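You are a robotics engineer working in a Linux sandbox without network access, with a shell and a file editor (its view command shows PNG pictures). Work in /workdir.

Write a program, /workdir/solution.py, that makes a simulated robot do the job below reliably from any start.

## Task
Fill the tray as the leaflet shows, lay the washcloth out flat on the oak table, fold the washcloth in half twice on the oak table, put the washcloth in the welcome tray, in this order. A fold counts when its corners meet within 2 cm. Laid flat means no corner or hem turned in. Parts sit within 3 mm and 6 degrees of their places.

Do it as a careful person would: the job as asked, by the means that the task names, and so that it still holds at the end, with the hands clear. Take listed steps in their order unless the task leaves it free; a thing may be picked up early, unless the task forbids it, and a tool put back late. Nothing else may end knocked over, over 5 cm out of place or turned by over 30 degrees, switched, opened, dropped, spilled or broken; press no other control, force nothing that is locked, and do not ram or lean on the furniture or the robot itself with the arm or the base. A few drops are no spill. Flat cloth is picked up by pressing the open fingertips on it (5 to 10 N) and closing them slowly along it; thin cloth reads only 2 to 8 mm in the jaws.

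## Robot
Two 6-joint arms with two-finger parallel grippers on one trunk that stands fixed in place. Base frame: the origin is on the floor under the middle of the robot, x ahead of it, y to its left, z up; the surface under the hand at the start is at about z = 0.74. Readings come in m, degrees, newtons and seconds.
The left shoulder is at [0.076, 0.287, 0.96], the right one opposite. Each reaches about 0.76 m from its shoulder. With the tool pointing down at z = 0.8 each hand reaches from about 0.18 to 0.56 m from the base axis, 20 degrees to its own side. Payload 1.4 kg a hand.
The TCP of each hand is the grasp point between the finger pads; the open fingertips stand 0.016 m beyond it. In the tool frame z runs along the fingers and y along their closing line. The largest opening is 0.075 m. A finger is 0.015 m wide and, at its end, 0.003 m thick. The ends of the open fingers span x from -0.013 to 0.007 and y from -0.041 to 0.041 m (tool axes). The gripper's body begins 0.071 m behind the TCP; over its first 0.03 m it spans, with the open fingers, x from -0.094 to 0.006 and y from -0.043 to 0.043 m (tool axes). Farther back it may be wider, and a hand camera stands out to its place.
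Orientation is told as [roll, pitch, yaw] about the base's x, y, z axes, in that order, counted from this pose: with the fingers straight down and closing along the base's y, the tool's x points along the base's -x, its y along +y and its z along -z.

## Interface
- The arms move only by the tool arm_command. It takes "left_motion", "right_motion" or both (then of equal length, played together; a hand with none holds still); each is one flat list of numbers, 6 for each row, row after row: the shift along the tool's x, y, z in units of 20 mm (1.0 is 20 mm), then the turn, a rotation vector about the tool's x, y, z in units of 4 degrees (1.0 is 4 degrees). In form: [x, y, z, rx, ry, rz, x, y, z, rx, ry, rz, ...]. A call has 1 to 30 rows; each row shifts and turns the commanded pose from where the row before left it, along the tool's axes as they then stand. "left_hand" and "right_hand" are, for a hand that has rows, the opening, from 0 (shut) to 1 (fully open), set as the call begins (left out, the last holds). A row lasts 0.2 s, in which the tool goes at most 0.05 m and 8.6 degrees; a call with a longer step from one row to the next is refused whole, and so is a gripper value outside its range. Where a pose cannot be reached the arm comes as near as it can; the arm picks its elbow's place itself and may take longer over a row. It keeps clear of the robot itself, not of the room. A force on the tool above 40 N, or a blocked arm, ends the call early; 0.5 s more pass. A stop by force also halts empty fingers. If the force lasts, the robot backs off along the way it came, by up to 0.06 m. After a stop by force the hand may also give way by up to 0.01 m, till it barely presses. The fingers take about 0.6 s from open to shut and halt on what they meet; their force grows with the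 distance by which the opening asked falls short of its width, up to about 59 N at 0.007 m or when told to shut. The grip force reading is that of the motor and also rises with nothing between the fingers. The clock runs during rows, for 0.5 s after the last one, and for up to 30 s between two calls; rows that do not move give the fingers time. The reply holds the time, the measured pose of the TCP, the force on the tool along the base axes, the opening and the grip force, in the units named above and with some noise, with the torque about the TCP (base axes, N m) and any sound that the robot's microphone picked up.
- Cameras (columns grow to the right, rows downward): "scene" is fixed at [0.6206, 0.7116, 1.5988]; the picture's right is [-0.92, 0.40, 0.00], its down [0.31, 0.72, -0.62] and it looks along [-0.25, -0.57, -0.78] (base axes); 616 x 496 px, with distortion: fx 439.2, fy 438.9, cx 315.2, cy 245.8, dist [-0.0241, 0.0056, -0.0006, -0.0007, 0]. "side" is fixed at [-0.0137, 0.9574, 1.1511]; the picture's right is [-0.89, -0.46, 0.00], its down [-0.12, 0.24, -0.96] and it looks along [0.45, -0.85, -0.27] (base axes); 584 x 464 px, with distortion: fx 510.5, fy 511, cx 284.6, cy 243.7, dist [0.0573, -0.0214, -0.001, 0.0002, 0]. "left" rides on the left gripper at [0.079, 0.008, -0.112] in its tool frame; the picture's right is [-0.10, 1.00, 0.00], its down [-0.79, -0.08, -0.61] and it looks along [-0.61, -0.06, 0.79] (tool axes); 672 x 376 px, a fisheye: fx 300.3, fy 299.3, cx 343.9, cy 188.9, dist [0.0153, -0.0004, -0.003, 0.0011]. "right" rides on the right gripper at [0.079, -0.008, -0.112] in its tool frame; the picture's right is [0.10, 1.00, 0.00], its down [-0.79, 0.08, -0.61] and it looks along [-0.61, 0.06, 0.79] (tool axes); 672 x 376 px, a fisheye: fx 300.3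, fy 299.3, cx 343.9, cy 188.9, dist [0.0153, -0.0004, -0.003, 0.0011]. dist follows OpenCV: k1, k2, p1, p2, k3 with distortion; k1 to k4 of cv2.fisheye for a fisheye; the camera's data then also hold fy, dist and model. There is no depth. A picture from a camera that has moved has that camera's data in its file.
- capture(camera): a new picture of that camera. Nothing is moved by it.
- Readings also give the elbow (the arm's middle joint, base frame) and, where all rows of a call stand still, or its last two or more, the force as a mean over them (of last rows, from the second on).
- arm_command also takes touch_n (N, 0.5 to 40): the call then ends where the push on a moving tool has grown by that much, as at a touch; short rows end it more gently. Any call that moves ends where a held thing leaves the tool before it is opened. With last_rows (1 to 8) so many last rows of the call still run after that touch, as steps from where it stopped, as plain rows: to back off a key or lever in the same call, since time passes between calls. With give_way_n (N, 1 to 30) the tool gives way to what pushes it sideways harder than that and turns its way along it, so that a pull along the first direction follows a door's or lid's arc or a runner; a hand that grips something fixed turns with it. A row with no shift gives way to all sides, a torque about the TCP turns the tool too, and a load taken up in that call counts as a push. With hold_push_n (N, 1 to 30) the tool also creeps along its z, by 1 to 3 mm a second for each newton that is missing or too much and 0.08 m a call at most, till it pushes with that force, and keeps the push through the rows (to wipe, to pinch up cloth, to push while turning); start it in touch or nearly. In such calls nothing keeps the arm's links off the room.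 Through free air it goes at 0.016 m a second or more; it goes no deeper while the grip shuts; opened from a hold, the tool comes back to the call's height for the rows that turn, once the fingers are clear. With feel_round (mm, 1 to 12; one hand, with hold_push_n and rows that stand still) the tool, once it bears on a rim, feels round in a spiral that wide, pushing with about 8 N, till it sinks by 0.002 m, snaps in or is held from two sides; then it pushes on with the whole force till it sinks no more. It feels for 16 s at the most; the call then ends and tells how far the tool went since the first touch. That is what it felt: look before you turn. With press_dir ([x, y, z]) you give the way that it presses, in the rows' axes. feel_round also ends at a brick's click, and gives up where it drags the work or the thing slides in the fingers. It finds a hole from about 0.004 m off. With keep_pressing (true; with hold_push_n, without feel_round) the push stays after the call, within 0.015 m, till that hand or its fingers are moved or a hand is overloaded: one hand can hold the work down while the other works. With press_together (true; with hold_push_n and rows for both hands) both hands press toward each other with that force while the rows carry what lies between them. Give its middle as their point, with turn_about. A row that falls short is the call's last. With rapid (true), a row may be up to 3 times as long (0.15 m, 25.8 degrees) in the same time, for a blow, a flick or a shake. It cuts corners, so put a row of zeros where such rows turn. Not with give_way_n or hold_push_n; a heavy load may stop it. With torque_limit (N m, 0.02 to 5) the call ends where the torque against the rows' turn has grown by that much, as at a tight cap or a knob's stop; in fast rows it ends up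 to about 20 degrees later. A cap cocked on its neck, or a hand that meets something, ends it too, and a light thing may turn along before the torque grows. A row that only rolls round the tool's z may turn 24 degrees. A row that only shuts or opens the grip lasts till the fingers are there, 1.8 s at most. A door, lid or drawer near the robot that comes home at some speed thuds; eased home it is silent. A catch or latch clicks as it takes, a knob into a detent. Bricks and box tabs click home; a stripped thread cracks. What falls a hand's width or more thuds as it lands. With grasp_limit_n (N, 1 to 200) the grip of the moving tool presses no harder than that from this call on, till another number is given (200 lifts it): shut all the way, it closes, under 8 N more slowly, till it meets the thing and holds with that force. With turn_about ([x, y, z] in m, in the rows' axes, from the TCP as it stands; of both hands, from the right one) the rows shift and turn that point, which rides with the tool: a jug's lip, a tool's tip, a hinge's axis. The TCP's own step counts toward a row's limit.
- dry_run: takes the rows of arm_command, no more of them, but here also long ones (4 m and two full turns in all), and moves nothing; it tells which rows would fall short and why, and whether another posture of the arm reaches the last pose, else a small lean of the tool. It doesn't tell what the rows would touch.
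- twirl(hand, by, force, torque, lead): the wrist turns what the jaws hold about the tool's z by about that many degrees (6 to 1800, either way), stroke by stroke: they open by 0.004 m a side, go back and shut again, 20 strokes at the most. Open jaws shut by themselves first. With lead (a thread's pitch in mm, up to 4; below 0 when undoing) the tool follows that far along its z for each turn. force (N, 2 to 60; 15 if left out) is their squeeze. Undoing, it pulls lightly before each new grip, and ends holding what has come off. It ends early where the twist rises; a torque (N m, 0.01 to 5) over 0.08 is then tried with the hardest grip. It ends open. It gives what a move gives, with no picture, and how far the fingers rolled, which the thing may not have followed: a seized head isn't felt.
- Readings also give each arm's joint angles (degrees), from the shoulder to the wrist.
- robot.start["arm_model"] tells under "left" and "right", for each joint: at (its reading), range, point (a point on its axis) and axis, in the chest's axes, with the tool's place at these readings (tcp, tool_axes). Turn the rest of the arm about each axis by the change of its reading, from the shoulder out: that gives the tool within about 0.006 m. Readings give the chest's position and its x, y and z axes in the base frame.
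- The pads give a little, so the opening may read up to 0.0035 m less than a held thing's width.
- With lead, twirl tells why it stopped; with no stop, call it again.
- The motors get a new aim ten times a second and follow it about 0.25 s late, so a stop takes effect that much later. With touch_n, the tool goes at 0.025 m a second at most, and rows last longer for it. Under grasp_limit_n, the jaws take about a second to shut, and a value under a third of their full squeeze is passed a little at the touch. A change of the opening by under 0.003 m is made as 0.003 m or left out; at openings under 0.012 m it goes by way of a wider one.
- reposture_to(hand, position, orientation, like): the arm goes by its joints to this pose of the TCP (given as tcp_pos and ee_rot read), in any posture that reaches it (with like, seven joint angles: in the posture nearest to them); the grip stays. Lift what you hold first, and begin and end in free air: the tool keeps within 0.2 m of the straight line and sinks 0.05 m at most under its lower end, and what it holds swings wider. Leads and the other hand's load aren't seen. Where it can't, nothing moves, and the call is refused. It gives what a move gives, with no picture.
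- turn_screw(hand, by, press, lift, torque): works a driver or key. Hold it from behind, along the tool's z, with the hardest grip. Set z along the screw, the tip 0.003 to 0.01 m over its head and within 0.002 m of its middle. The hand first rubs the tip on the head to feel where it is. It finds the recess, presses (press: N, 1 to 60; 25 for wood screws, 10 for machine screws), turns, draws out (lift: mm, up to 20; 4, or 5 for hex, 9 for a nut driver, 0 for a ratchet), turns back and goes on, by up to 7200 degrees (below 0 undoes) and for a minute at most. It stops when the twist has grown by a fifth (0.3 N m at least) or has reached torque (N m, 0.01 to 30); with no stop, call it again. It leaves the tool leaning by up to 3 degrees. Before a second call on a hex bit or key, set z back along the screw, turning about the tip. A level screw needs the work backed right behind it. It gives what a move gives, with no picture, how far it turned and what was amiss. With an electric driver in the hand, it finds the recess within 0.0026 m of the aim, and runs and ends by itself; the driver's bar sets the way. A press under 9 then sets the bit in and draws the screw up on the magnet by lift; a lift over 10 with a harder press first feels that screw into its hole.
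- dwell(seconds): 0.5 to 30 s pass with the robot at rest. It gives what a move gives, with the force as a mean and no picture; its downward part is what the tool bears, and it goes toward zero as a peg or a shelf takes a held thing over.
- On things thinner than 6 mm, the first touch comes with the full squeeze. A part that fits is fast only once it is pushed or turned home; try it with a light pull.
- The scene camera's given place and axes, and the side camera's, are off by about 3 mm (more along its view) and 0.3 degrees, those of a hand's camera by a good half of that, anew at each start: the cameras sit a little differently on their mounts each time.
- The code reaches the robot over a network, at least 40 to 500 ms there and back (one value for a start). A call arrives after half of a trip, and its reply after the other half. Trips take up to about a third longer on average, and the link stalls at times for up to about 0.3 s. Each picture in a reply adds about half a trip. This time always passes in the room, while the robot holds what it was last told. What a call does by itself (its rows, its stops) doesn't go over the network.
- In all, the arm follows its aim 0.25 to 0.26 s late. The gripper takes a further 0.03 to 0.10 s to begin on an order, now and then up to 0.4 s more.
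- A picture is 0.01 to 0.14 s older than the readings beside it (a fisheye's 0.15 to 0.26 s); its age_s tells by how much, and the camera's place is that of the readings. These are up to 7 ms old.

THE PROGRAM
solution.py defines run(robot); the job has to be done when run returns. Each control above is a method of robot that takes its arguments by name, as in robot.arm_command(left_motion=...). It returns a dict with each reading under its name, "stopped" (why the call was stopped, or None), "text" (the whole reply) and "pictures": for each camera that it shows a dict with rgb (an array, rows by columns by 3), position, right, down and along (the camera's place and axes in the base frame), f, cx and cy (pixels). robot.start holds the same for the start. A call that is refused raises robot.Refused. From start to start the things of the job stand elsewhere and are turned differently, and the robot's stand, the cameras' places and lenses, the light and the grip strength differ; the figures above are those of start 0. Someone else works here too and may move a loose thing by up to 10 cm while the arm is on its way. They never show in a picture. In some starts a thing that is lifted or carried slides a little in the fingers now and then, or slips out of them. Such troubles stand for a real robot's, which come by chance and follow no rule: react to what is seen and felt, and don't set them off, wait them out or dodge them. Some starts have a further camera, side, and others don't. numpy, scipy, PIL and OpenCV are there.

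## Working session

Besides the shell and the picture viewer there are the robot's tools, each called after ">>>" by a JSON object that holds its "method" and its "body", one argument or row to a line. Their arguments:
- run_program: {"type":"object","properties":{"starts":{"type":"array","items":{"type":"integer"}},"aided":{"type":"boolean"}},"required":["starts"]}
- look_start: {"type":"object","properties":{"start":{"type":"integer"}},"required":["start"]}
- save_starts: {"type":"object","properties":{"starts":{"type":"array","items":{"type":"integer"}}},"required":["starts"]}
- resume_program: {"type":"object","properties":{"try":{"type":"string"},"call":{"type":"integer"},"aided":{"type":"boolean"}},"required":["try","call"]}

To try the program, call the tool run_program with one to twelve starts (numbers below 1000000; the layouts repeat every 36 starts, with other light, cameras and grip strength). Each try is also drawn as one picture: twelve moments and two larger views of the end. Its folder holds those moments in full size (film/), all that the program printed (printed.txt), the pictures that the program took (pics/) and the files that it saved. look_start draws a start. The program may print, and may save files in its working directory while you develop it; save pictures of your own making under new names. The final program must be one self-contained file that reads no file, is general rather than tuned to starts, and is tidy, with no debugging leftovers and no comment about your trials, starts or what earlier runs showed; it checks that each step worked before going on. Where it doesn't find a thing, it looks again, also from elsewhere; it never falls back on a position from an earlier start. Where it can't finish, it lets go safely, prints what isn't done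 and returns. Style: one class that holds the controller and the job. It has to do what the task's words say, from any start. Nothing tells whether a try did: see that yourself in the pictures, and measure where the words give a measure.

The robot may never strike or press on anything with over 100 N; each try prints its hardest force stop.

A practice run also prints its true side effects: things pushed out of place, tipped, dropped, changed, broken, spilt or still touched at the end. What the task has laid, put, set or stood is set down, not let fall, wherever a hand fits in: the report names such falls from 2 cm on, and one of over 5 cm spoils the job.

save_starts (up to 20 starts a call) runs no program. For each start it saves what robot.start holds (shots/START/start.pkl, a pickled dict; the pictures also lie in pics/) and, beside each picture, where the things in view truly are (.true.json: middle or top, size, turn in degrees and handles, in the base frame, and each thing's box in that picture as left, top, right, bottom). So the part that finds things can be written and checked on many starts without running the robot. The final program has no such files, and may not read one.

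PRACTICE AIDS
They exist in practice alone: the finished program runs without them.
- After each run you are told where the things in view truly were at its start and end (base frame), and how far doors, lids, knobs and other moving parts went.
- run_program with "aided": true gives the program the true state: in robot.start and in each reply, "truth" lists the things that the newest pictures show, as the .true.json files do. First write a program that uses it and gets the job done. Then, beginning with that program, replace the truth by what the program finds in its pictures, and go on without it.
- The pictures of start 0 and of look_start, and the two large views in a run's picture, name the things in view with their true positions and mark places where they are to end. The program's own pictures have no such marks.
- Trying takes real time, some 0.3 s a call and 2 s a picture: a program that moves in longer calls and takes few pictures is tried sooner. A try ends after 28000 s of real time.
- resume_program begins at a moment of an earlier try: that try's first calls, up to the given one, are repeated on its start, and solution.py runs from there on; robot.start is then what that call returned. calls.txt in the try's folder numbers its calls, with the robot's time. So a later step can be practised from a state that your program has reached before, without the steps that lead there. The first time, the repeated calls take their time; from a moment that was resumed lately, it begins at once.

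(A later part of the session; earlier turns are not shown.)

View /workdir/runs/077_start504/film.png

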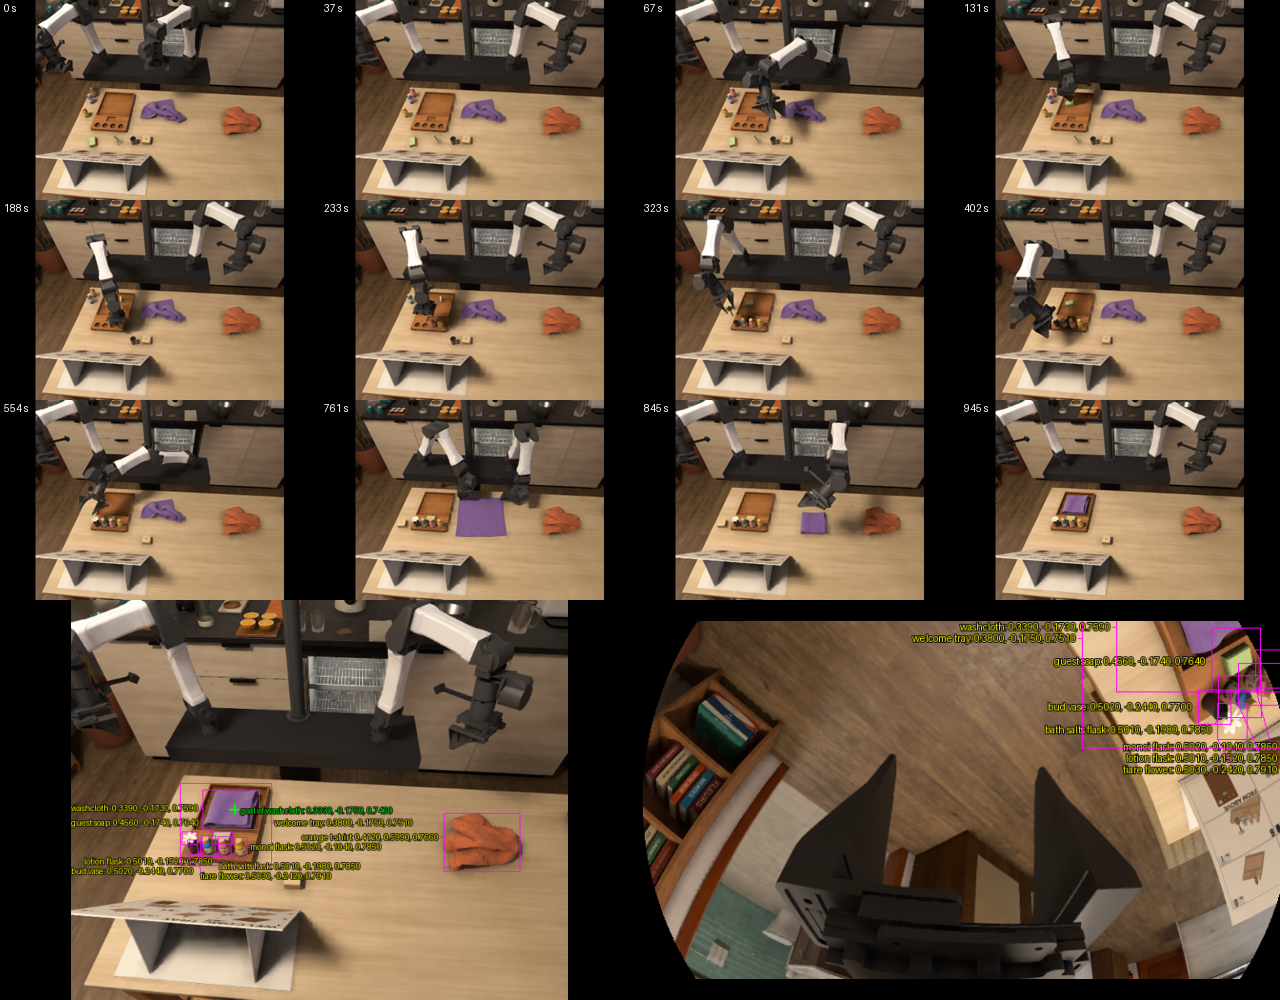

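View /workdir/v/end077_0.png

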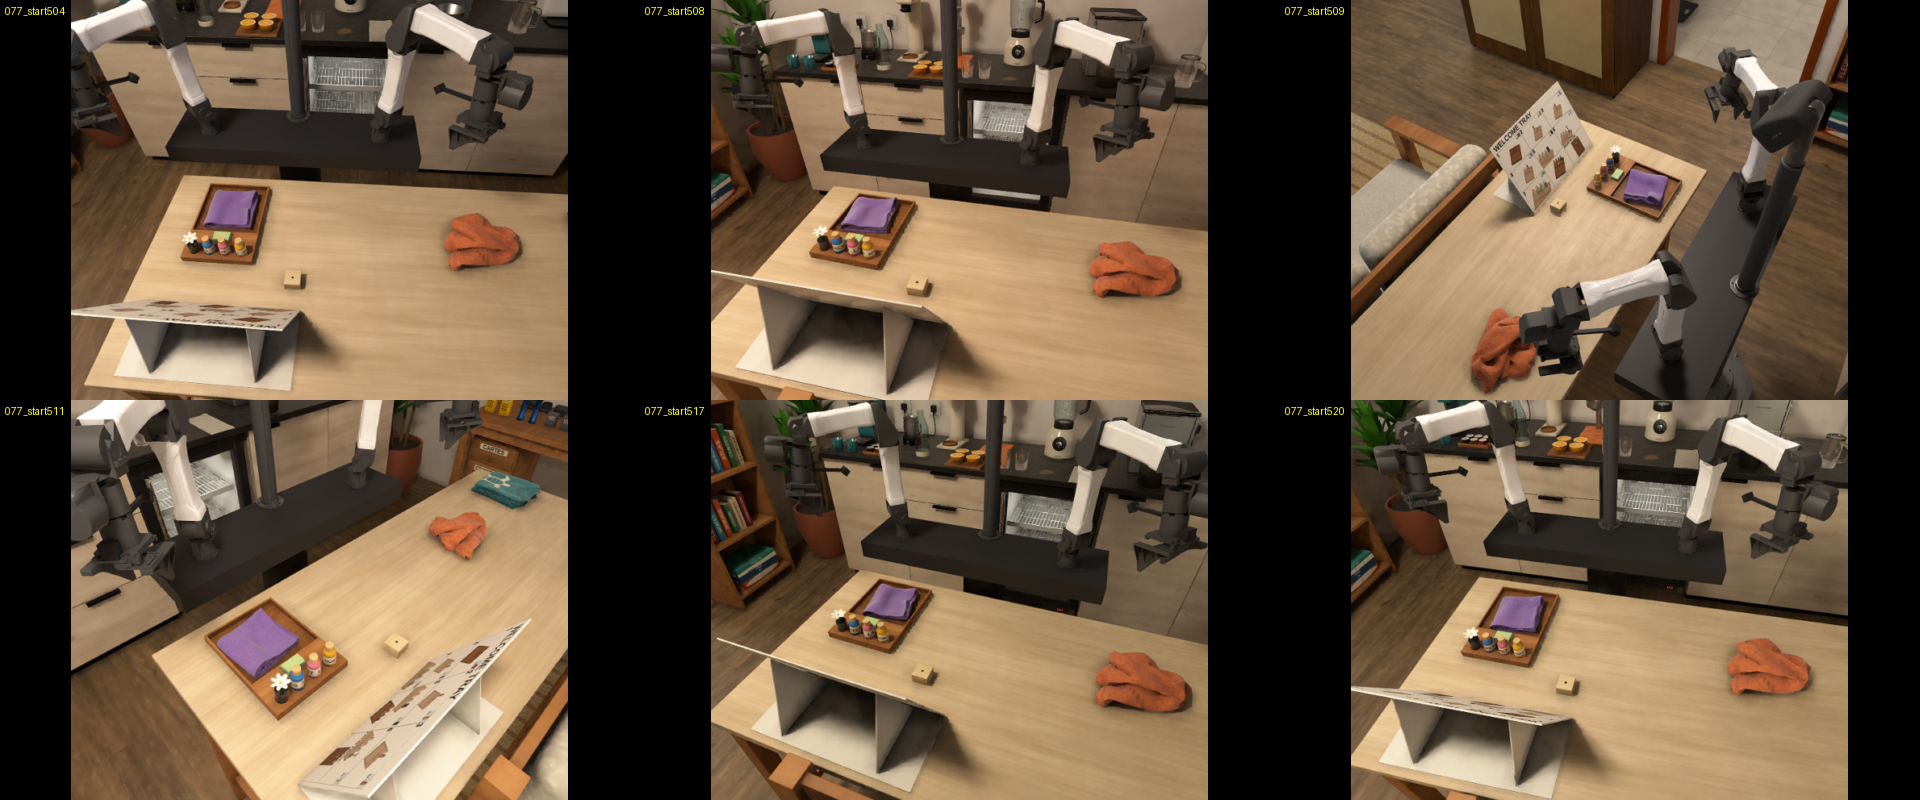

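View /workdir/v/end077_1.png

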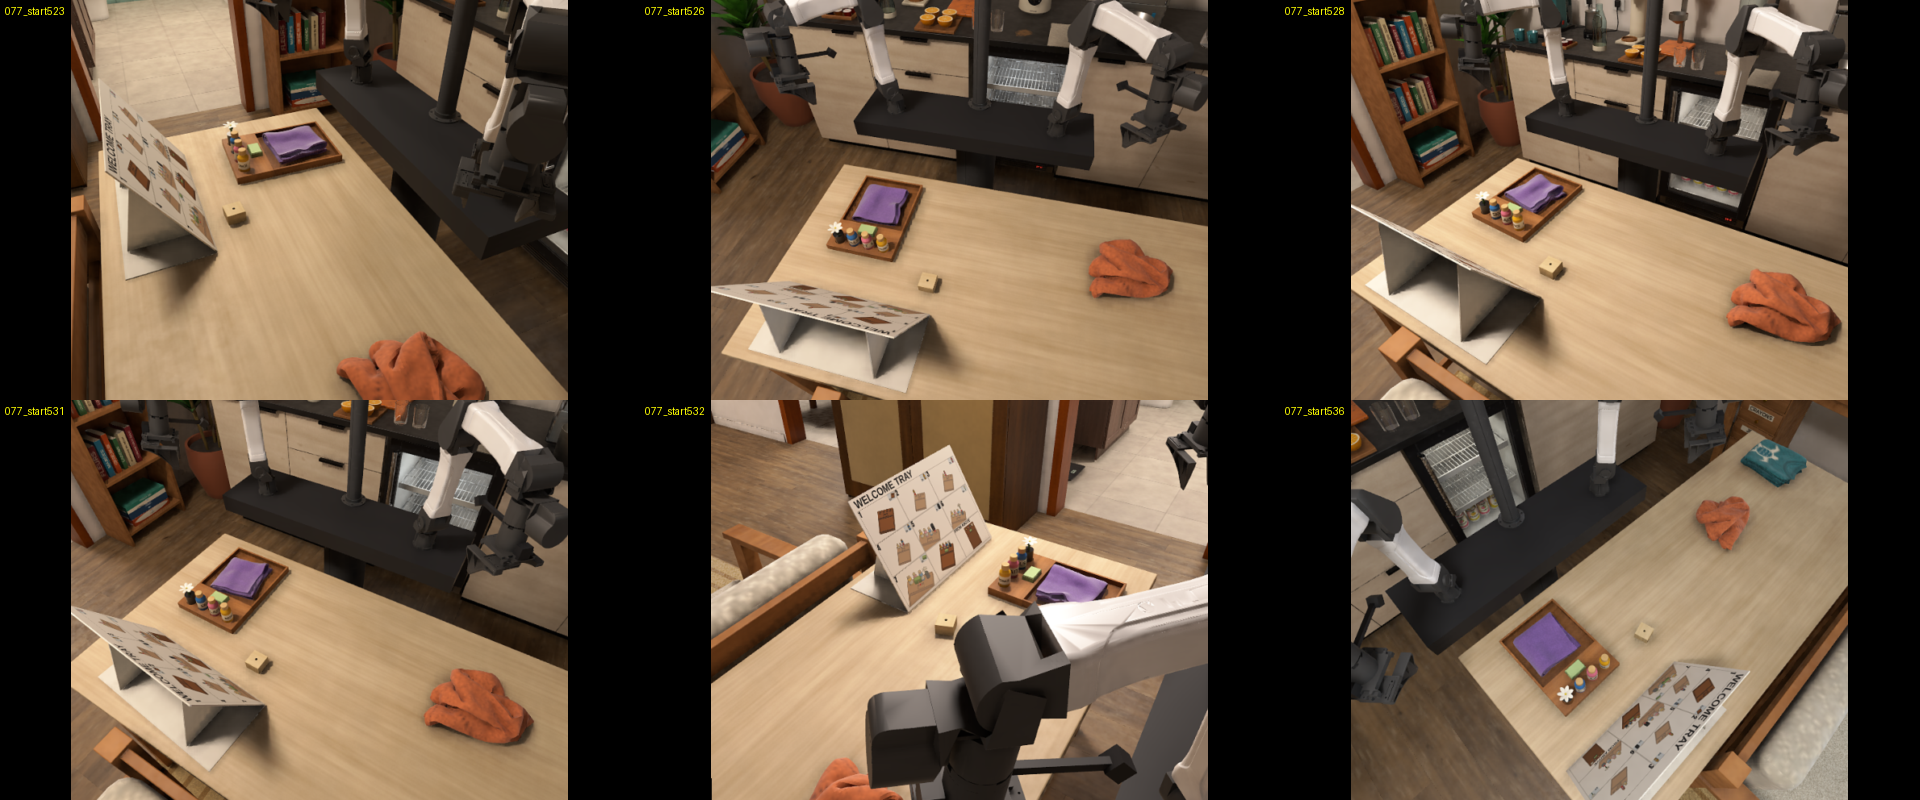

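>>> {"method": "run_program", "body": {
  "starts": [575,541,542,543,546,548,549,550,551,552,554,555]
}}

```text
start 575: the program ran to its end; ended at 2119 s after 696 calls; force stops 0; side effects: none; picture: runs/078_start575/film.png
truly, at the start (base frame, m): monoi flask middle [0.67, -0.33, 0.779], turned -80.0 degrees; lotion flask middle [0.334, -0.397, 0.779], turned -18.0 degrees; bath salts flask middle [0.446, -0.37, 0.779], turned -168.0 degrees; guest soap middle [0.646, -0.249, 0.752], turned -56.0 degrees; bud vase middle [0.516, -0.068, 0.764], turned 166.0 degrees; tiare flower middle [0.751, 0.08, 0.751], turned -168.0 degrees; washcloth middle [0.414, 0.126, 0.757], its own corners [[0.379, 0.222, 0.743], [0.446, 0.143, 0.743], [0.53, 0.006, 0.743], [0.287, 0.107, 0.743]], 38% lying open; oak table top [0.575, 0.325, 0.74], turned -90.0 degrees; welcome tray top [0.383, -0.225, 0.746], turned -90.0 degrees; welcome tray middle [0.43, -0.225, 0.751], turned -90.0 degrees
truly, at the end (base frame, m): monoi flask middle [0.55, -0.158, 0.785], turned -65.0 degrees; lotion flask middle [0.551, -0.205, 0.785], turned 5.0 degrees; bath salts flask middle [0.552, -0.252, 0.785], turned -158.0 degrees; guest soap middle [0.39, -0.276, 0.758], turned -84.0 degrees; bud vase middle [0.554, -0.298, 0.77], turned 151.0 degrees; tiare flower middle [0.752, 0.048, 0.751], turned -153.0 degrees; washcloth middle [0.416, 0.131, 0.753], its own corners [[0.461, 0.274, 0.763], [0.439, 0.18, 0.743], [0.536, -0.002, 0.743], [0.274, 0.088, 0.743]], 46% lying open; oak table top [0.575, 0.325, 0.74], turned -90.0 degrees; welcome tray top [0.383, -0.233, 0.746], turned -88.0 degrees; orange t-shirt middle [0.462, 0.549, 0.766], its own corners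 (two of the hem, then the upper outer ends) [[0.48, 0.541, 0.741], [0.446, 0.599, 0.741], [0.424, 0.636, 0.745], [0.529, 0.476, 0.741]], the middle of its top edge [0.462, 0.664, 0.741], 24% lying open; welcome tray middle [0.43, -0.232, 0.751], turned -88.0 degrees
Stopped, as the flower is not in its place. Not done: filling the tray, making room for the washcloth, flattening and folding the washcloth, putting it in the tray, seeing to the flower block, checking the tray, standing clear

start 541: the program ran to its end; ended at 714 s after 378 calls; force stops 0; side effects: none; picture: runs/078_start541/film.png
truly, at the start (base frame, m): monoi flask middle [0.455, -0.381, 0.779], turned 1.0 degrees; lotion flask middle [0.398, -0.388, 0.779], turned -7.0 degrees; bath salts flask middle [0.281, -0.31, 0.779], turned -104.0 degrees; guest soap middle [0.535, -0.388, 0.752], turned -165.0 degrees; bud vase middle [0.626, -0.401, 0.764], turned -44.0 degrees; tiare flower middle [0.675, 0.135, 0.751], turned -84.0 degrees; washcloth middle [0.449, 0.02, 0.758], its own corners [[0.414, 0.113, 0.743], [0.476, 0.035, 0.743], [0.573, -0.05, 0.743], [0.416, 0.014, 0.768]], 33% lying open; oak table top [0.625, 0.325, 0.74], turned -90.0 degrees; welcome tray top [0.433, -0.225, 0.746], turned -90.0 degrees; welcome tray middle [0.48, -0.225, 0.751], turned -90.0 degrees
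truly, at the end (base frame, m): monoi flask middle [0.6, -0.162, 0.785], turned 28.0 degrees; lotion flask middle [0.6, -0.208, 0.785], turned 15.0 degrees; bath salts flask middle [0.6, -0.255, 0.785], turned -45.0 degrees; guest soap middle [0.553, -0.231, 0.764], turned -90.0 degrees; bud vase middle [0.6, -0.301, 0.77], turned -33.0 degrees; tiare flower middle [0.6, -0.299, 0.791], turned 153.0 degrees; washcloth middle [0.449, -0.241, 0.759], its own corners [[0.523, -0.176, 0.755], [0.524, -0.174, 0.767], [0.529, -0.19, 0.77], [0.522, -0.177, 0.749]], 26% lying open; oak table top [0.625, 0.325, 0.74], turned -90.0 degrees; welcome tray top [0.431, -0.232, 0.746], turned -90.0 degrees; orange t-shirt middle [0.512, 0.549, 0.766], its own corners (two of the hem, then the upper outer ends) [[0.53, 0.541, 0.741], [0.496, 0.599, 0.741], [0.474, 0.636, 0.745], [0.579, 0.476, 0.741]], the middle of its top edge [0.512, 0.664, 0.741], 24% lying open
The tray is filled and holds the folded washcloth.

start 542: the program ran to its end; ended at 1000 s after 489 calls; force stops 0; side effects: none; picture: runs/078_start542/film.png
truly, at the start (base frame, m): monoi flask middle [0.57, -0.413, 0.779], turned -4.0 degrees; lotion flask middle [0.284, -0.101, 0.779], turned 36.0 degrees; bath salts flask middle [0.321, -0.497, 0.779], turned 110.0 degrees; guest soap middle [0.409, -0.483, 0.752], turned -86.0 degrees; bud vase middle [0.503, -0.156, 0.764], turned 74.0 degrees; tiare flower middle [0.622, -0.193, 0.751], turned -72.0 degrees; washcloth middle [0.376, -0.016, 0.758], its own corners [[0.353, 0.076, 0.743], [0.408, -0.004, 0.743], [0.492, -0.113, 0.743], [0.249, -0.022, 0.743]], 34% lying open; oak table top [0.525, 0.225, 0.74], turned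 -90.0 degrees; welcome tray top [0.333, -0.325, 0.746], turned -90.0 degrees; welcome tray middle [0.38, -0.325, 0.751], turned -90.0 degrees; flower block middle [0.575, -0.095, 0.754], turned -90.0 degrees
truly, at the end (base frame, m): monoi flask middle [0.502, -0.255, 0.785], turned 16.0 degrees; lotion flask middle [0.502, -0.302, 0.785], turned -23.0 degrees; bath salts flask middle [0.501, -0.348, 0.785], turned 146.0 degrees; guest soap middle [0.456, -0.325, 0.764], turned -90.0 degrees; bud vase middle [0.501, -0.395, 0.77], turned 55.0 degrees; tiare flower middle [0.502, -0.395, 0.791], turned 122.0 degrees; washcloth middle [0.35, -0.33, 0.759], its own corners [[0.419, -0.266, 0.773], [0.419, -0.26, 0.749], [0.418, -0.257, 0.755], [0.413, -0.251, 0.763]], 27% lying open; oak table top [0.525, 0.225, 0.74], turned -90.0 degrees; welcome tray top [0.333, -0.325, 0.746], turned -90.0 degrees; orange t-shirt middle [0.412, 0.449, 0.766], its own corners (two of the hem, then the upper outer ends) [[0.43, 0.441, 0.741], [0.396, 0.5, 0.741], [0.374, 0.536, 0.745], [0.479, 0.376, 0.741]], the middle of its top edge [0.412, 0.564, 0.741], 24% lying open; welcome tray middle [0.38, -0.325, 0.751], turned -90.0 degrees; folded teal t-shirt middle [0.376, 0.86, 0.771], turned -89.0 degrees
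The tray is filled and holds the folded washcloth.

start 543: the program ran to its end; ended at 739 s after 402 calls; force stops 0; side effects: none; picture: runs/078_start543/film.png
truly, at the start (base frame, m): monoi flask middle [0.4, -0.434, 0.779], turned -123.0 degrees; lotion flask middle [0.262, -0.445, 0.779], turned -99.0 degrees; bath salts flask middle [0.325, -0.434, 0.779], turned -59.0 degrees; guest soap middle [0.528, -0.428, 0.752], turned -97.0 degrees; bud vase middle [0.577, -0.147, 0.764], turned 54.0 degrees; tiare flower middle [0.489, 0.011, 0.751], turned -36.0 degrees; washcloth middle [0.308, 0.011, 0.76], its own corners [[0.263, 0.103, 0.743], [0.347, 0.028, 0.743], [0.437, -0.069, 0.764], [0.189, -0.02, 0.743]], 35% lying open; oak table top [0.525, 0.275, 0.74], turned -90.0 degrees; welcome tray top [0.333, -0.275, 0.746], turned -90.0 degrees; welcome tray middle [0.38, -0.275, 0.751], turned -90.0 degrees; flower block middle [0.53, -0.051, 0.754], turned -88.0 degrees
truly, at the end (base frame, m): monoi flask middle [0.507, -0.204, 0.785], turned -94.0 degrees; lotion flask middle [0.506, -0.251, 0.785], turned -44.0 degrees; bath salts flask middle [0.505, -0.298, 0.785], turned -36.0 degrees; guest soap middle [0.459, -0.272, 0.764], turned -91.0 degrees; bud vase middle [0.503, -0.344, 0.77], turned 31.0 degrees; tiare flower middle [0.502, -0.342, 0.791], turned -85.0 degrees; washcloth middle [0.339, -0.264, 0.759], its own corners [[0.4, -0.189, 0.75], [0.408, -0.198, 0.771], [0.403, -0.184, 0.763], [0.403, -0.189, 0.756]], 26% lying open; oak table top [0.525, 0.275, 0.74], turned -90.0 degrees; welcome tray top [0.337, -0.269, 0.746], turned -92.0 degrees; orange t-shirt middle [0.412, 0.499, 0.766], its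 own corners (two of the hem, then the upper outer ends) [[0.43, 0.491, 0.741], [0.396, 0.55, 0.741], [0.374, 0.586, 0.745], [0.479, 0.426, 0.741]], the middle of its top edge [0.412, 0.614, 0.741], 24% lying open; welcome tray middle [0.384, -0.271, 0.751], turned -92.0 degrees
The tray is filled and holds the folded washcloth.

start 546: the program ran to its end; ended at 1506 s after 685 calls; force stops 0; side effects: none; picture: runs/078_start546/film.png
truly, at the start (base frame, m): monoi flask middle [0.647, -0.222, 0.779], turned -163.0 degrees; lotion flask middle [0.302, -0.368, 0.779], turned -32.0 degrees; bath salts flask middle [0.414, -0.389, 0.779], turned -121.0 degrees; guest soap middle [0.527, -0.38, 0.752], turned 150.0 degrees; bud vase middle [0.632, -0.35, 0.764], turned 82.0 degrees; tiare flower middle [0.48, 0.033, 0.751], turned 137.0 degrees; washcloth middle [0.425, 0.037, 0.763], its own corners [[0.402, 0.12, 0.743], [0.451, 0.034, 0.743], [0.541, -0.047, 0.752], [0.307, 0.057, 0.75]], 24% lying open; oak table top [0.575, 0.325, 0.74], turned -90.0 degrees; welcome tray top [0.383, -0.225, 0.746], turned -90.0 degrees; welcome tray middle [0.43, -0.225, 0.751], turned -90.0 degrees; flower block middle [0.625, 0.005, 0.754], turned -90.0 degrees
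truly, at the end (base frame, m): monoi flask middle [0.551, -0.154, 0.785], turned -151.0 degrees; lotion flask middle [0.551, -0.202, 0.785], turned 9.0 degrees; bath salts flask middle [0.551, -0.248, 0.785], turned -107.0 degrees; guest soap middle [0.505, -0.225, 0.764], turned 91.0 degrees; bud vase middle [0.551, -0.296, 0.77], turned 80.0 degrees; tiare flower middle [0.55, -0.295, 0.791], turned -45.0 degrees; washcloth middle [0.387, -0.231, 0.759], its own corners [[0.466, -0.179, 0.774], [0.464, -0.175, 0.749], [0.467, -0.176, 0.755], [0.467, -0.165, 0.761]], 25% lying open; oak table top [0.575, 0.325, 0.74], turned -90.0 degrees; welcome tray top [0.383, -0.225, 0.746], turned -90.0 degrees; orange t-shirt middle [0.462, 0.549, 0.766], its own corners (two of the hem, then the upper outer ends) [[0.48, 0.541, 0.741], [0.446, 0.599, 0.741], [0.424, 0.636, 0.745], [0.529, 0.476, 0.741]], the middle of its top edge [0.462, 0.664, 0.741], 24% lying open; welcome tray middle [0.43, -0.225, 0.751], turned -90.0 degrees
The tray is filled and holds the folded washcloth.

start 548: the program ran to its end; ended at 868 s after 466 calls; force stops 0; side effects: none; picture: runs/078_start548/film.png
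truly, at the start (base frame, m): monoi flask middle [0.472, -0.442, 0.779], turned 16.0 degrees; lotion flask middle [0.346, -0.471, 0.779], turned 74.0 degrees; bath salts flask middle [0.276, -0.444, 0.779], turned -56.0 degrees; guest soap middle [0.658, -0.44, 0.752], turned -83.0 degrees; bud vase middle [0.571, -0.329, 0.764], turned -10.0 degrees; tiare flower middle [0.508, -0.021, 0.751], turned -173.0 degrees; washcloth middle [0.312, -0.011, 0.76], its own corners [[0.323, 0.085, 0.743], [0.355, -0.013, 0.743], [0.377, -0.137, 0.771], [0.192, 0.027, 0.743]], 35% lying open; oak table top [0.525, 0.275, 0.74], turned -90.0 degrees; welcome tray top [0.333, -0.275, 0.746], turned -90.0 degrees; flower block middle [0.575, -0.045, 0.754], turned -90.0 degrees; welcome tray middle [0.38, -0.275, 0.751], turned -90.0 degrees
truly, at the end (base frame, m): monoi flask middle [0.509, -0.202, 0.785], turned 42.0 degrees; lotion flask middle [0.507, -0.249, 0.785], turned 100.0 degrees; bath salts flask middle [0.505, -0.297, 0.785], turned 3.0 degrees; guest soap middle [0.46, -0.27, 0.764], turned -92.0 degrees; bud vase middle [0.504, -0.343, 0.77], turned -14.0 degrees; tiare flower middle [0.505, -0.342, 0.791], turned -78.0 degrees; washcloth middle [0.347, -0.276, 0.758], its own corners [[0.41, -0.2, 0.755], [0.409, -0.202, 0.749], [0.414, -0.211, 0.771], [0.414, -0.197, 0.76]], 26% lying open; oak table top [0.525, 0.275, 0.74], turned -90.0 degrees; welcome tray top [0.338, -0.266, 0.746], turned -92.0 degrees; orange t-shirt middle [0.412, 0.499, 0.766], its own corners (two of the hem, then the upper outer ends) [[0.43, 0.491, 0.741], [0.396, 0.55, 0.741], [0.374, 0.586, 0.745], [0.479, 0.426, 0.741]], the middle of its top edge [0.412, 0.614, 0.741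], 24% lying open; welcome tray middle [0.385, -0.268, 0.751], turned -92.0 degrees
The tray is filled and holds the folded washcloth.

start 549: the program ran to its end; ended at 1176 s after 557 calls; force stops 0; side effects: none; picture: runs/078_start549/film.png
truly, at the start (base frame, m): monoi flask middle [0.438, -0.39, 0.779], turned -59.0 degrees; lotion flask middle [0.285, -0.366, 0.779], turned -159.0 degrees; bath salts flask middle [0.384, -0.42, 0.779], turned 166.0 degrees; guest soap middle [0.578, -0.205, 0.752], turned -10.0 degrees; bud vase middle [0.39, -0.075, 0.764], turned 167.0 degrees; tiare flower middle [0.531, -0.039, 0.751], turned -173.0 degrees; washcloth middle [0.335, 0.091, 0.763], its own corners [[0.311, 0.172, 0.743], [0.364, 0.09, 0.743], [0.448, 0.018, 0.747], [0.216, 0.107, 0.752]], 23% lying open; oak table top [0.525, 0.325, 0.74], turned -90.0 degrees; welcome tray top [0.333, -0.225, 0.746], turned -90.0 degrees; welcome tray middle [0.38, -0.225, 0.751], turned -90.0 degrees; flower block middle [0.575, 0.005, 0.754], turned -90.0 degrees
truly, at the end (base frame, m): monoi flask middle [0.502, -0.154, 0.785], turned -37.0 degrees; lotion flask middle [0.502, -0.202, 0.785], turned -104.0 degrees; bath salts flask middle [0.503, -0.249, 0.785], turned -168.0 degrees; guest soap middle [0.456, -0.224, 0.764], turned -90.0 degrees; bud vase middle [0.502, -0.295, 0.77], turned 122.0 degrees; tiare flower middle [0.502, -0.294, 0.791], turned 153.0 degrees; washcloth middle [0.342, -0.216, 0.759], its own corners [[0.405, -0.143, 0.774], [0.396, -0.133, 0.749], [0.393, -0.131, 0.755], [0.4, -0.129, 0.763]], 26% lying open; oak table top [0.525, 0.325, 0.74], turned -90.0 degrees; welcome tray top [0.333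, -0.225, 0.746], turned -90.0 degrees; orange t-shirt middle [0.412, 0.549, 0.766], its own corners (two of the hem, then the upper outer ends) [[0.43, 0.541, 0.741], [0.396, 0.6, 0.741], [0.374, 0.636, 0.745], [0.479, 0.476, 0.741]], the middle of its top edge [0.412, 0.664, 0.741], 24% lying open; welcome tray middle [0.38, -0.225, 0.751], turned -90.0 degrees
The tray is filled and holds the folded washcloth.

start 550: the program ran to its end; ended at 934 s after 565 calls; force stops 0; side effects: none; picture: runs/078_start550/film.png
truly, at the start (base frame, m): monoi flask middle [0.597, -0.223, 0.779], turned -72.0 degrees; lotion flask middle [0.249, -0.447, 0.779], turned 32.0 degrees; bath salts flask middle [0.323, -0.42, 0.779], turned -36.0 degrees; guest soap middle [0.487, -0.435, 0.752], turned -148.0 degrees; bud vase middle [0.497, 0.078, 0.764], turned 65.0 degrees; tiare flower middle [0.575, -0.072, 0.751], turned -88.0 degrees; washcloth middle [0.326, -0.012, 0.757], its own corners [[0.288, 0.078, 0.743], [0.358, 0.004, 0.743], [0.441, -0.104, 0.784], [0.2, -0.035, 0.743]], 36% lying open; oak table top [0.525, 0.275, 0.74], turned -90.0 degrees; welcome tray top [0.333, -0.275, 0.746], turned -90.0 degrees; flower block middle [0.551, -0.033, 0.754], turned -126.0 degrees; welcome tray middle [0.38, -0.275, 0.751], turned -90.0 degrees
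truly, at the end (base frame, m): monoi flask middle [0.501, -0.206, 0.785], turned -62.0 degrees; lotion flask middle [0.502, -0.253, 0.785], turned 11.0 degrees; bath salts flask middle [0.502, -0.299, 0.785], turned -6.0 degrees; guest soap middle [0.456, -0.275, 0.764], turned 90.0 degrees; bud vase middle [0.502, -0.344, 0.77], turned 30.0 degrees; tiare flower middle [0.5, -0.343, 0.791], turned 104.0 degrees; washcloth middle [0.336, -0.287, 0.76], its own corners [[0.394, -0.207, 0.752], [0.396, -0.213, 0.772], [0.386, -0.205, 0.766], [0.396, -0.207, 0.758]], 25% lying open; oak table top [0.525, 0.275, 0.74], turned -90.0 degrees; welcome tray top [0.333, -0.276, 0.746], turned -90.0 degrees; orange t-shirt middle [0.412, 0.499, 0.766], its own corners (two of the hem, then the upper outer ends) [[0.43, 0.491, 0.741], [0.396, 0.55, 0.741], [0.374, 0.586, 0.745], [0.478, 0.426, 0.741]], the middle of its top edge [0.412, 0.614, 0.741], 24% lying open; welcome tray middle [0.38, -0.275, 0.751], turned -90.0 degrees
The tray is filled and holds the folded washcloth.

start 551: the program ran to its end; ended at 866 s after 468 calls; force stops 0; side effects: none; picture: runs/078_start551/film.png
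truly, at the start (base frame, m): monoi flask middle [0.467, -0.387, 0.779], turned -178.0 degrees; lotion flask middle [0.309, -0.372, 0.779], turned 171.0 degrees; bath salts flask middle [0.616, -0.367, 0.779], turned -23.0 degrees; guest soap middle [0.585, -0.244, 0.752], turned -172.0 degrees; bud vase middle [0.555, 0.098, 0.764], turned 54.0 degrees; tiare flower middle [0.586, -0.145, 0.751], turned -169.0 degrees; washcloth middle [0.324, 0.032, 0.761], its own corners [[0.337, 0.119, 0.743], [0.343, 0.018, 0.742], [0.397, -0.079, 0.744], [0.25, 0.1, 0.756]], 26% lying open; oak table top [0.525, 0.325, 0.74], turned -90.0 degrees; welcome tray top [0.333, -0.225, 0.746], turned -90.0 degrees; welcome tray middle [0.38, -0.225, 0.751], turned -90.0 degrees; flower block middle [0.575, 0.005, 0.754], turned -90.0 degrees
truly, at the end (base frame, m): monoi flask middle [0.501, -0.155, 0.785], turned -148.0 degrees; lotion flask middle [0.501, -0.202, 0.785], turned -158.0 degrees; bath salts flask middle [0.502, -0.248, 0.785], turned -12.0 degrees; guest soap middle [0.456, -0.225, 0.764], turned 91.0 degrees; bud vase middle [0.503, -0.296, 0.77], turned 15.0 degrees; tiare flower middle [0.505, -0.295, 0.791], turned 128.0 degrees; washcloth middle [0.335, -0.219, 0.759], its own corners [[0.389, -0.137, 0.749], [0.393, -0.142, 0.773], [0.39, -0.131, 0.766], [0.387, -0.134, 0.758]], 26% lying open; oak table top [0.525, 0.325, 0.74], turned -90.0 degrees; welcome tray top [0.333, -0.226, 0.746], turned -90.0 degrees; orange t-shirt middle [0.412, 0.549, 0.766], its own corners (two of the hem, then the upper outer ends) [[0.43, 0.541, 0.741], [0.396, 0.6, 0.741], [0.374, 0.636, 0.745], [0.479, 0.476, 0.741]], the middle of its top edge [0.412, 0.664,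 0.741], 24% lying open; welcome tray middle [0.38, -0.225, 0.751], turned -90.0 degrees
The tray is filled and holds the folded washcloth.

start 552: the program ran to its end; ended at 854 s after 477 calls; force stops 0; side effects: none; picture: runs/078_start552/film.png
truly, at the start (base frame, m): monoi flask middle [0.389, -0.305, 0.779], turned -141.0 degrees; lotion flask middle [0.259, -0.265, 0.779], turned 72.0 degrees; bath salts flask middle [0.322, -0.304, 0.779], turned -97.0 degrees; guest soap middle [0.648, -0.25, 0.752], turned -68.0 degrees; bud vase middle [0.641, -0.039, 0.764], turned 138.0 degrees; tiare flower middle [0.607, 0.055, 0.751], turned 80.0 degrees; washcloth middle [0.421, 0.178, 0.758], its own corners [[0.395, 0.275, 0.743], [0.454, 0.191, 0.743], [0.534, 0.079, 0.768], [0.299, 0.177, 0.743]], 35% lying open; oak table top [0.575, 0.425, 0.74], turned -90.0 degrees; welcome tray top [0.383, -0.125, 0.746], turned -90.0 degrees; welcome tray middle [0.43, -0.125, 0.751], turned -90.0 degrees; flower block middle [0.625, 0.105, 0.754], turned -90.0 degrees
truly, at the end (base frame, m): monoi flask middle [0.553, -0.055, 0.785], turned -121.0 degrees; lotion flask middle [0.552, -0.102, 0.785], turned 0.0 degrees; bath salts flask middle [0.552, -0.149, 0.785], turned -76.0 degrees; guest soap middle [0.506, -0.125, 0.764], turned -90.0 degrees; bud vase middle [0.552, -0.196, 0.77], turned 129.0 degrees; tiare flower middle [0.55, -0.196, 0.792], turned -144.0 degrees; washcloth middle [0.384, -0.121, 0.759], its own corners [[0.446, -0.049, 0.749], [0.453, -0.053, 0.773], [0.455, -0.043, 0.762], [0.447, -0.048, 0.756]], 27% lying open; oak table top [0.575, 0.425, 0.74], turned -90.0 degrees; welcome tray top [0.383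, -0.125, 0.746], turned -90.0 degrees; orange t-shirt middle [0.462, 0.649, 0.766], its own corners (two of the hem, then the upper outer ends) [[0.48, 0.641, 0.741], [0.446, 0.7, 0.741], [0.424, 0.736, 0.745], [0.528, 0.576, 0.741]], the middle of its top edge [0.462, 0.764, 0.741], 24% lying open
The tray is filled and holds the folded washcloth.

start 554: the program ran to its end; ended at 1042 s after 577 calls; force stops 0; side effects: none; picture: runs/078_start554/film.png
truly, at the start (base frame, m): monoi flask middle [0.333, -0.303, 0.779], turned 60.0 degrees; lotion flask middle [0.215, -0.292, 0.779], turned -118.0 degrees; bath salts flask middle [0.598, -0.305, 0.779], turned -80.0 degrees; guest soap middle [0.608, -0.072, 0.752], turned 172.0 degrees; bud vase middle [0.484, 0.239, 0.764], turned -93.0 degrees; tiare flower middle [0.49, 0.154, 0.751], turned -10.0 degrees; washcloth middle [0.286, 0.144, 0.763], its own corners [[0.268, 0.227, 0.743], [0.316, 0.142, 0.743], [0.398, 0.064, 0.757], [0.17, 0.171, 0.749]], 24% lying open; oak table top [0.525, 0.425, 0.74], turned -90.0 degrees; welcome tray top [0.333, -0.125, 0.746], turned -90.0 degrees; welcome tray middle [0.38, -0.125, 0.751], turned -90.0 degrees; flower block middle [0.575, 0.105, 0.754], turned -90.0 degrees
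truly, at the end (base frame, m): monoi flask middle [0.5, -0.065, 0.785], turned 69.0 degrees; lotion flask middle [0.499, -0.112, 0.785], turned -104.0 degrees; bath salts flask middle [0.497, -0.159, 0.785], turned -83.0 degrees; guest soap middle [0.452, -0.134, 0.764], turned -91.0 degrees; bud vase middle [0.496, -0.206, 0.77], turned 157.0 degrees; tiare flower middle [0.496, -0.205, 0.791], turned 113.0 degrees; washcloth middle [0.33, -0.144, 0.758], its own corners [[0.41, -0.096, 0.776], [0.408, -0.078, 0.763], [0.407, -0.083, 0.756], [0.406, -0.084, 0.751]], 26% lying open; oak table top [0.525, 0.425, 0.74], turned -90.0 degrees; welcome tray top [0.329, -0.131, 0.746], turned -91.0 degrees; orange t-shirt middle [0.412, 0.649, 0.766], its own corners (two of the hem, then the upper outer ends) [[0.43, 0.641, 0.741], [0.396, 0.7, 0.741], [0.374, 0.736, 0.745], [0.479, 0.576, 0.741]], the middle of its top edge [0.412, 0.764, 0.741], 24% lying open
The tray is filled and holds the folded washcloth.

start 555: the program ran to its end; ended at 616 s after 345 calls; force stops 0; side effects: none; picture: runs/078_start555/film.png
truly, at the start (base frame, m): monoi flask middle [0.368, -0.492, 0.779], turned -83.0 degrees; lotion flask middle [0.282, -0.462, 0.779], turned 80.0 degrees; bath salts flask middle [0.537, -0.482, 0.779], turned 75.0 degrees; guest soap middle [0.598, -0.382, 0.752], turned 24.0 degrees; bud vase middle [0.512, 0.019, 0.764], turned 44.0 degrees; tiare flower middle [0.579, -0.315, 0.751], turned 148.0 degrees; washcloth middle [0.297, -0.041, 0.758], its own corners [[0.289, 0.055, 0.743], [0.332, -0.035, 0.743], [0.392, -0.152, 0.77], [0.182, -0.004, 0.757]], 33% lying open; oak table top [0.525, 0.225, 0.74], turned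 -90.0 degrees; welcome tray top [0.333, -0.325, 0.746], turned -90.0 degrees; welcome tray middle [0.38, -0.325, 0.751], turned -90.0 degrees; flower block middle [0.575, -0.095, 0.754], turned -90.0 degrees
truly, at the end (base frame, m): monoi flask middle [0.502, -0.254, 0.785], turned -44.0 degrees; lotion flask middle [0.503, -0.302, 0.785], turned 139.0 degrees; bath salts flask middle [0.502, -0.348, 0.785], turned 99.0 degrees; guest soap middle [0.456, -0.325, 0.764], turned 90.0 degrees; bud vase middle [0.502, -0.395, 0.77], turned 16.0 degrees; tiare flower middle [0.504, -0.396, 0.791], turned 154.0 degrees; washcloth middle [0.344, -0.33, 0.76], its own corners [[0.398, -0.252, 0.751], [0.408, -0.26, 0.772], [0.405, -0.25, 0.763], [0.397, -0.249, 0.757]], 25% lying open; oak table top [0.525, 0.225, 0.74], turned -90.0 degrees; welcome tray top [0.333, -0.325, 0.746], turned -90.0 degrees; orange t-shirt middle [0.412, 0.449, 0.766], its own corners (two of the hem, then the upper outer ends) [[0.43, 0.441, 0.741], [0.396, 0.5, 0.741], [0.374, 0.536, 0.745], [0.479, 0.376, 0.741]], the middle of its top edge [0.412, 0.564, 0.741], 24% lying open; welcome tray middle [0.38, -0.325, 0.751], turned -90.0 degrees; folded teal t-shirt middle [0.376, 0.86, 0.771], turned -89.0 degrees
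The tray is filled and holds the folded washcloth.
```

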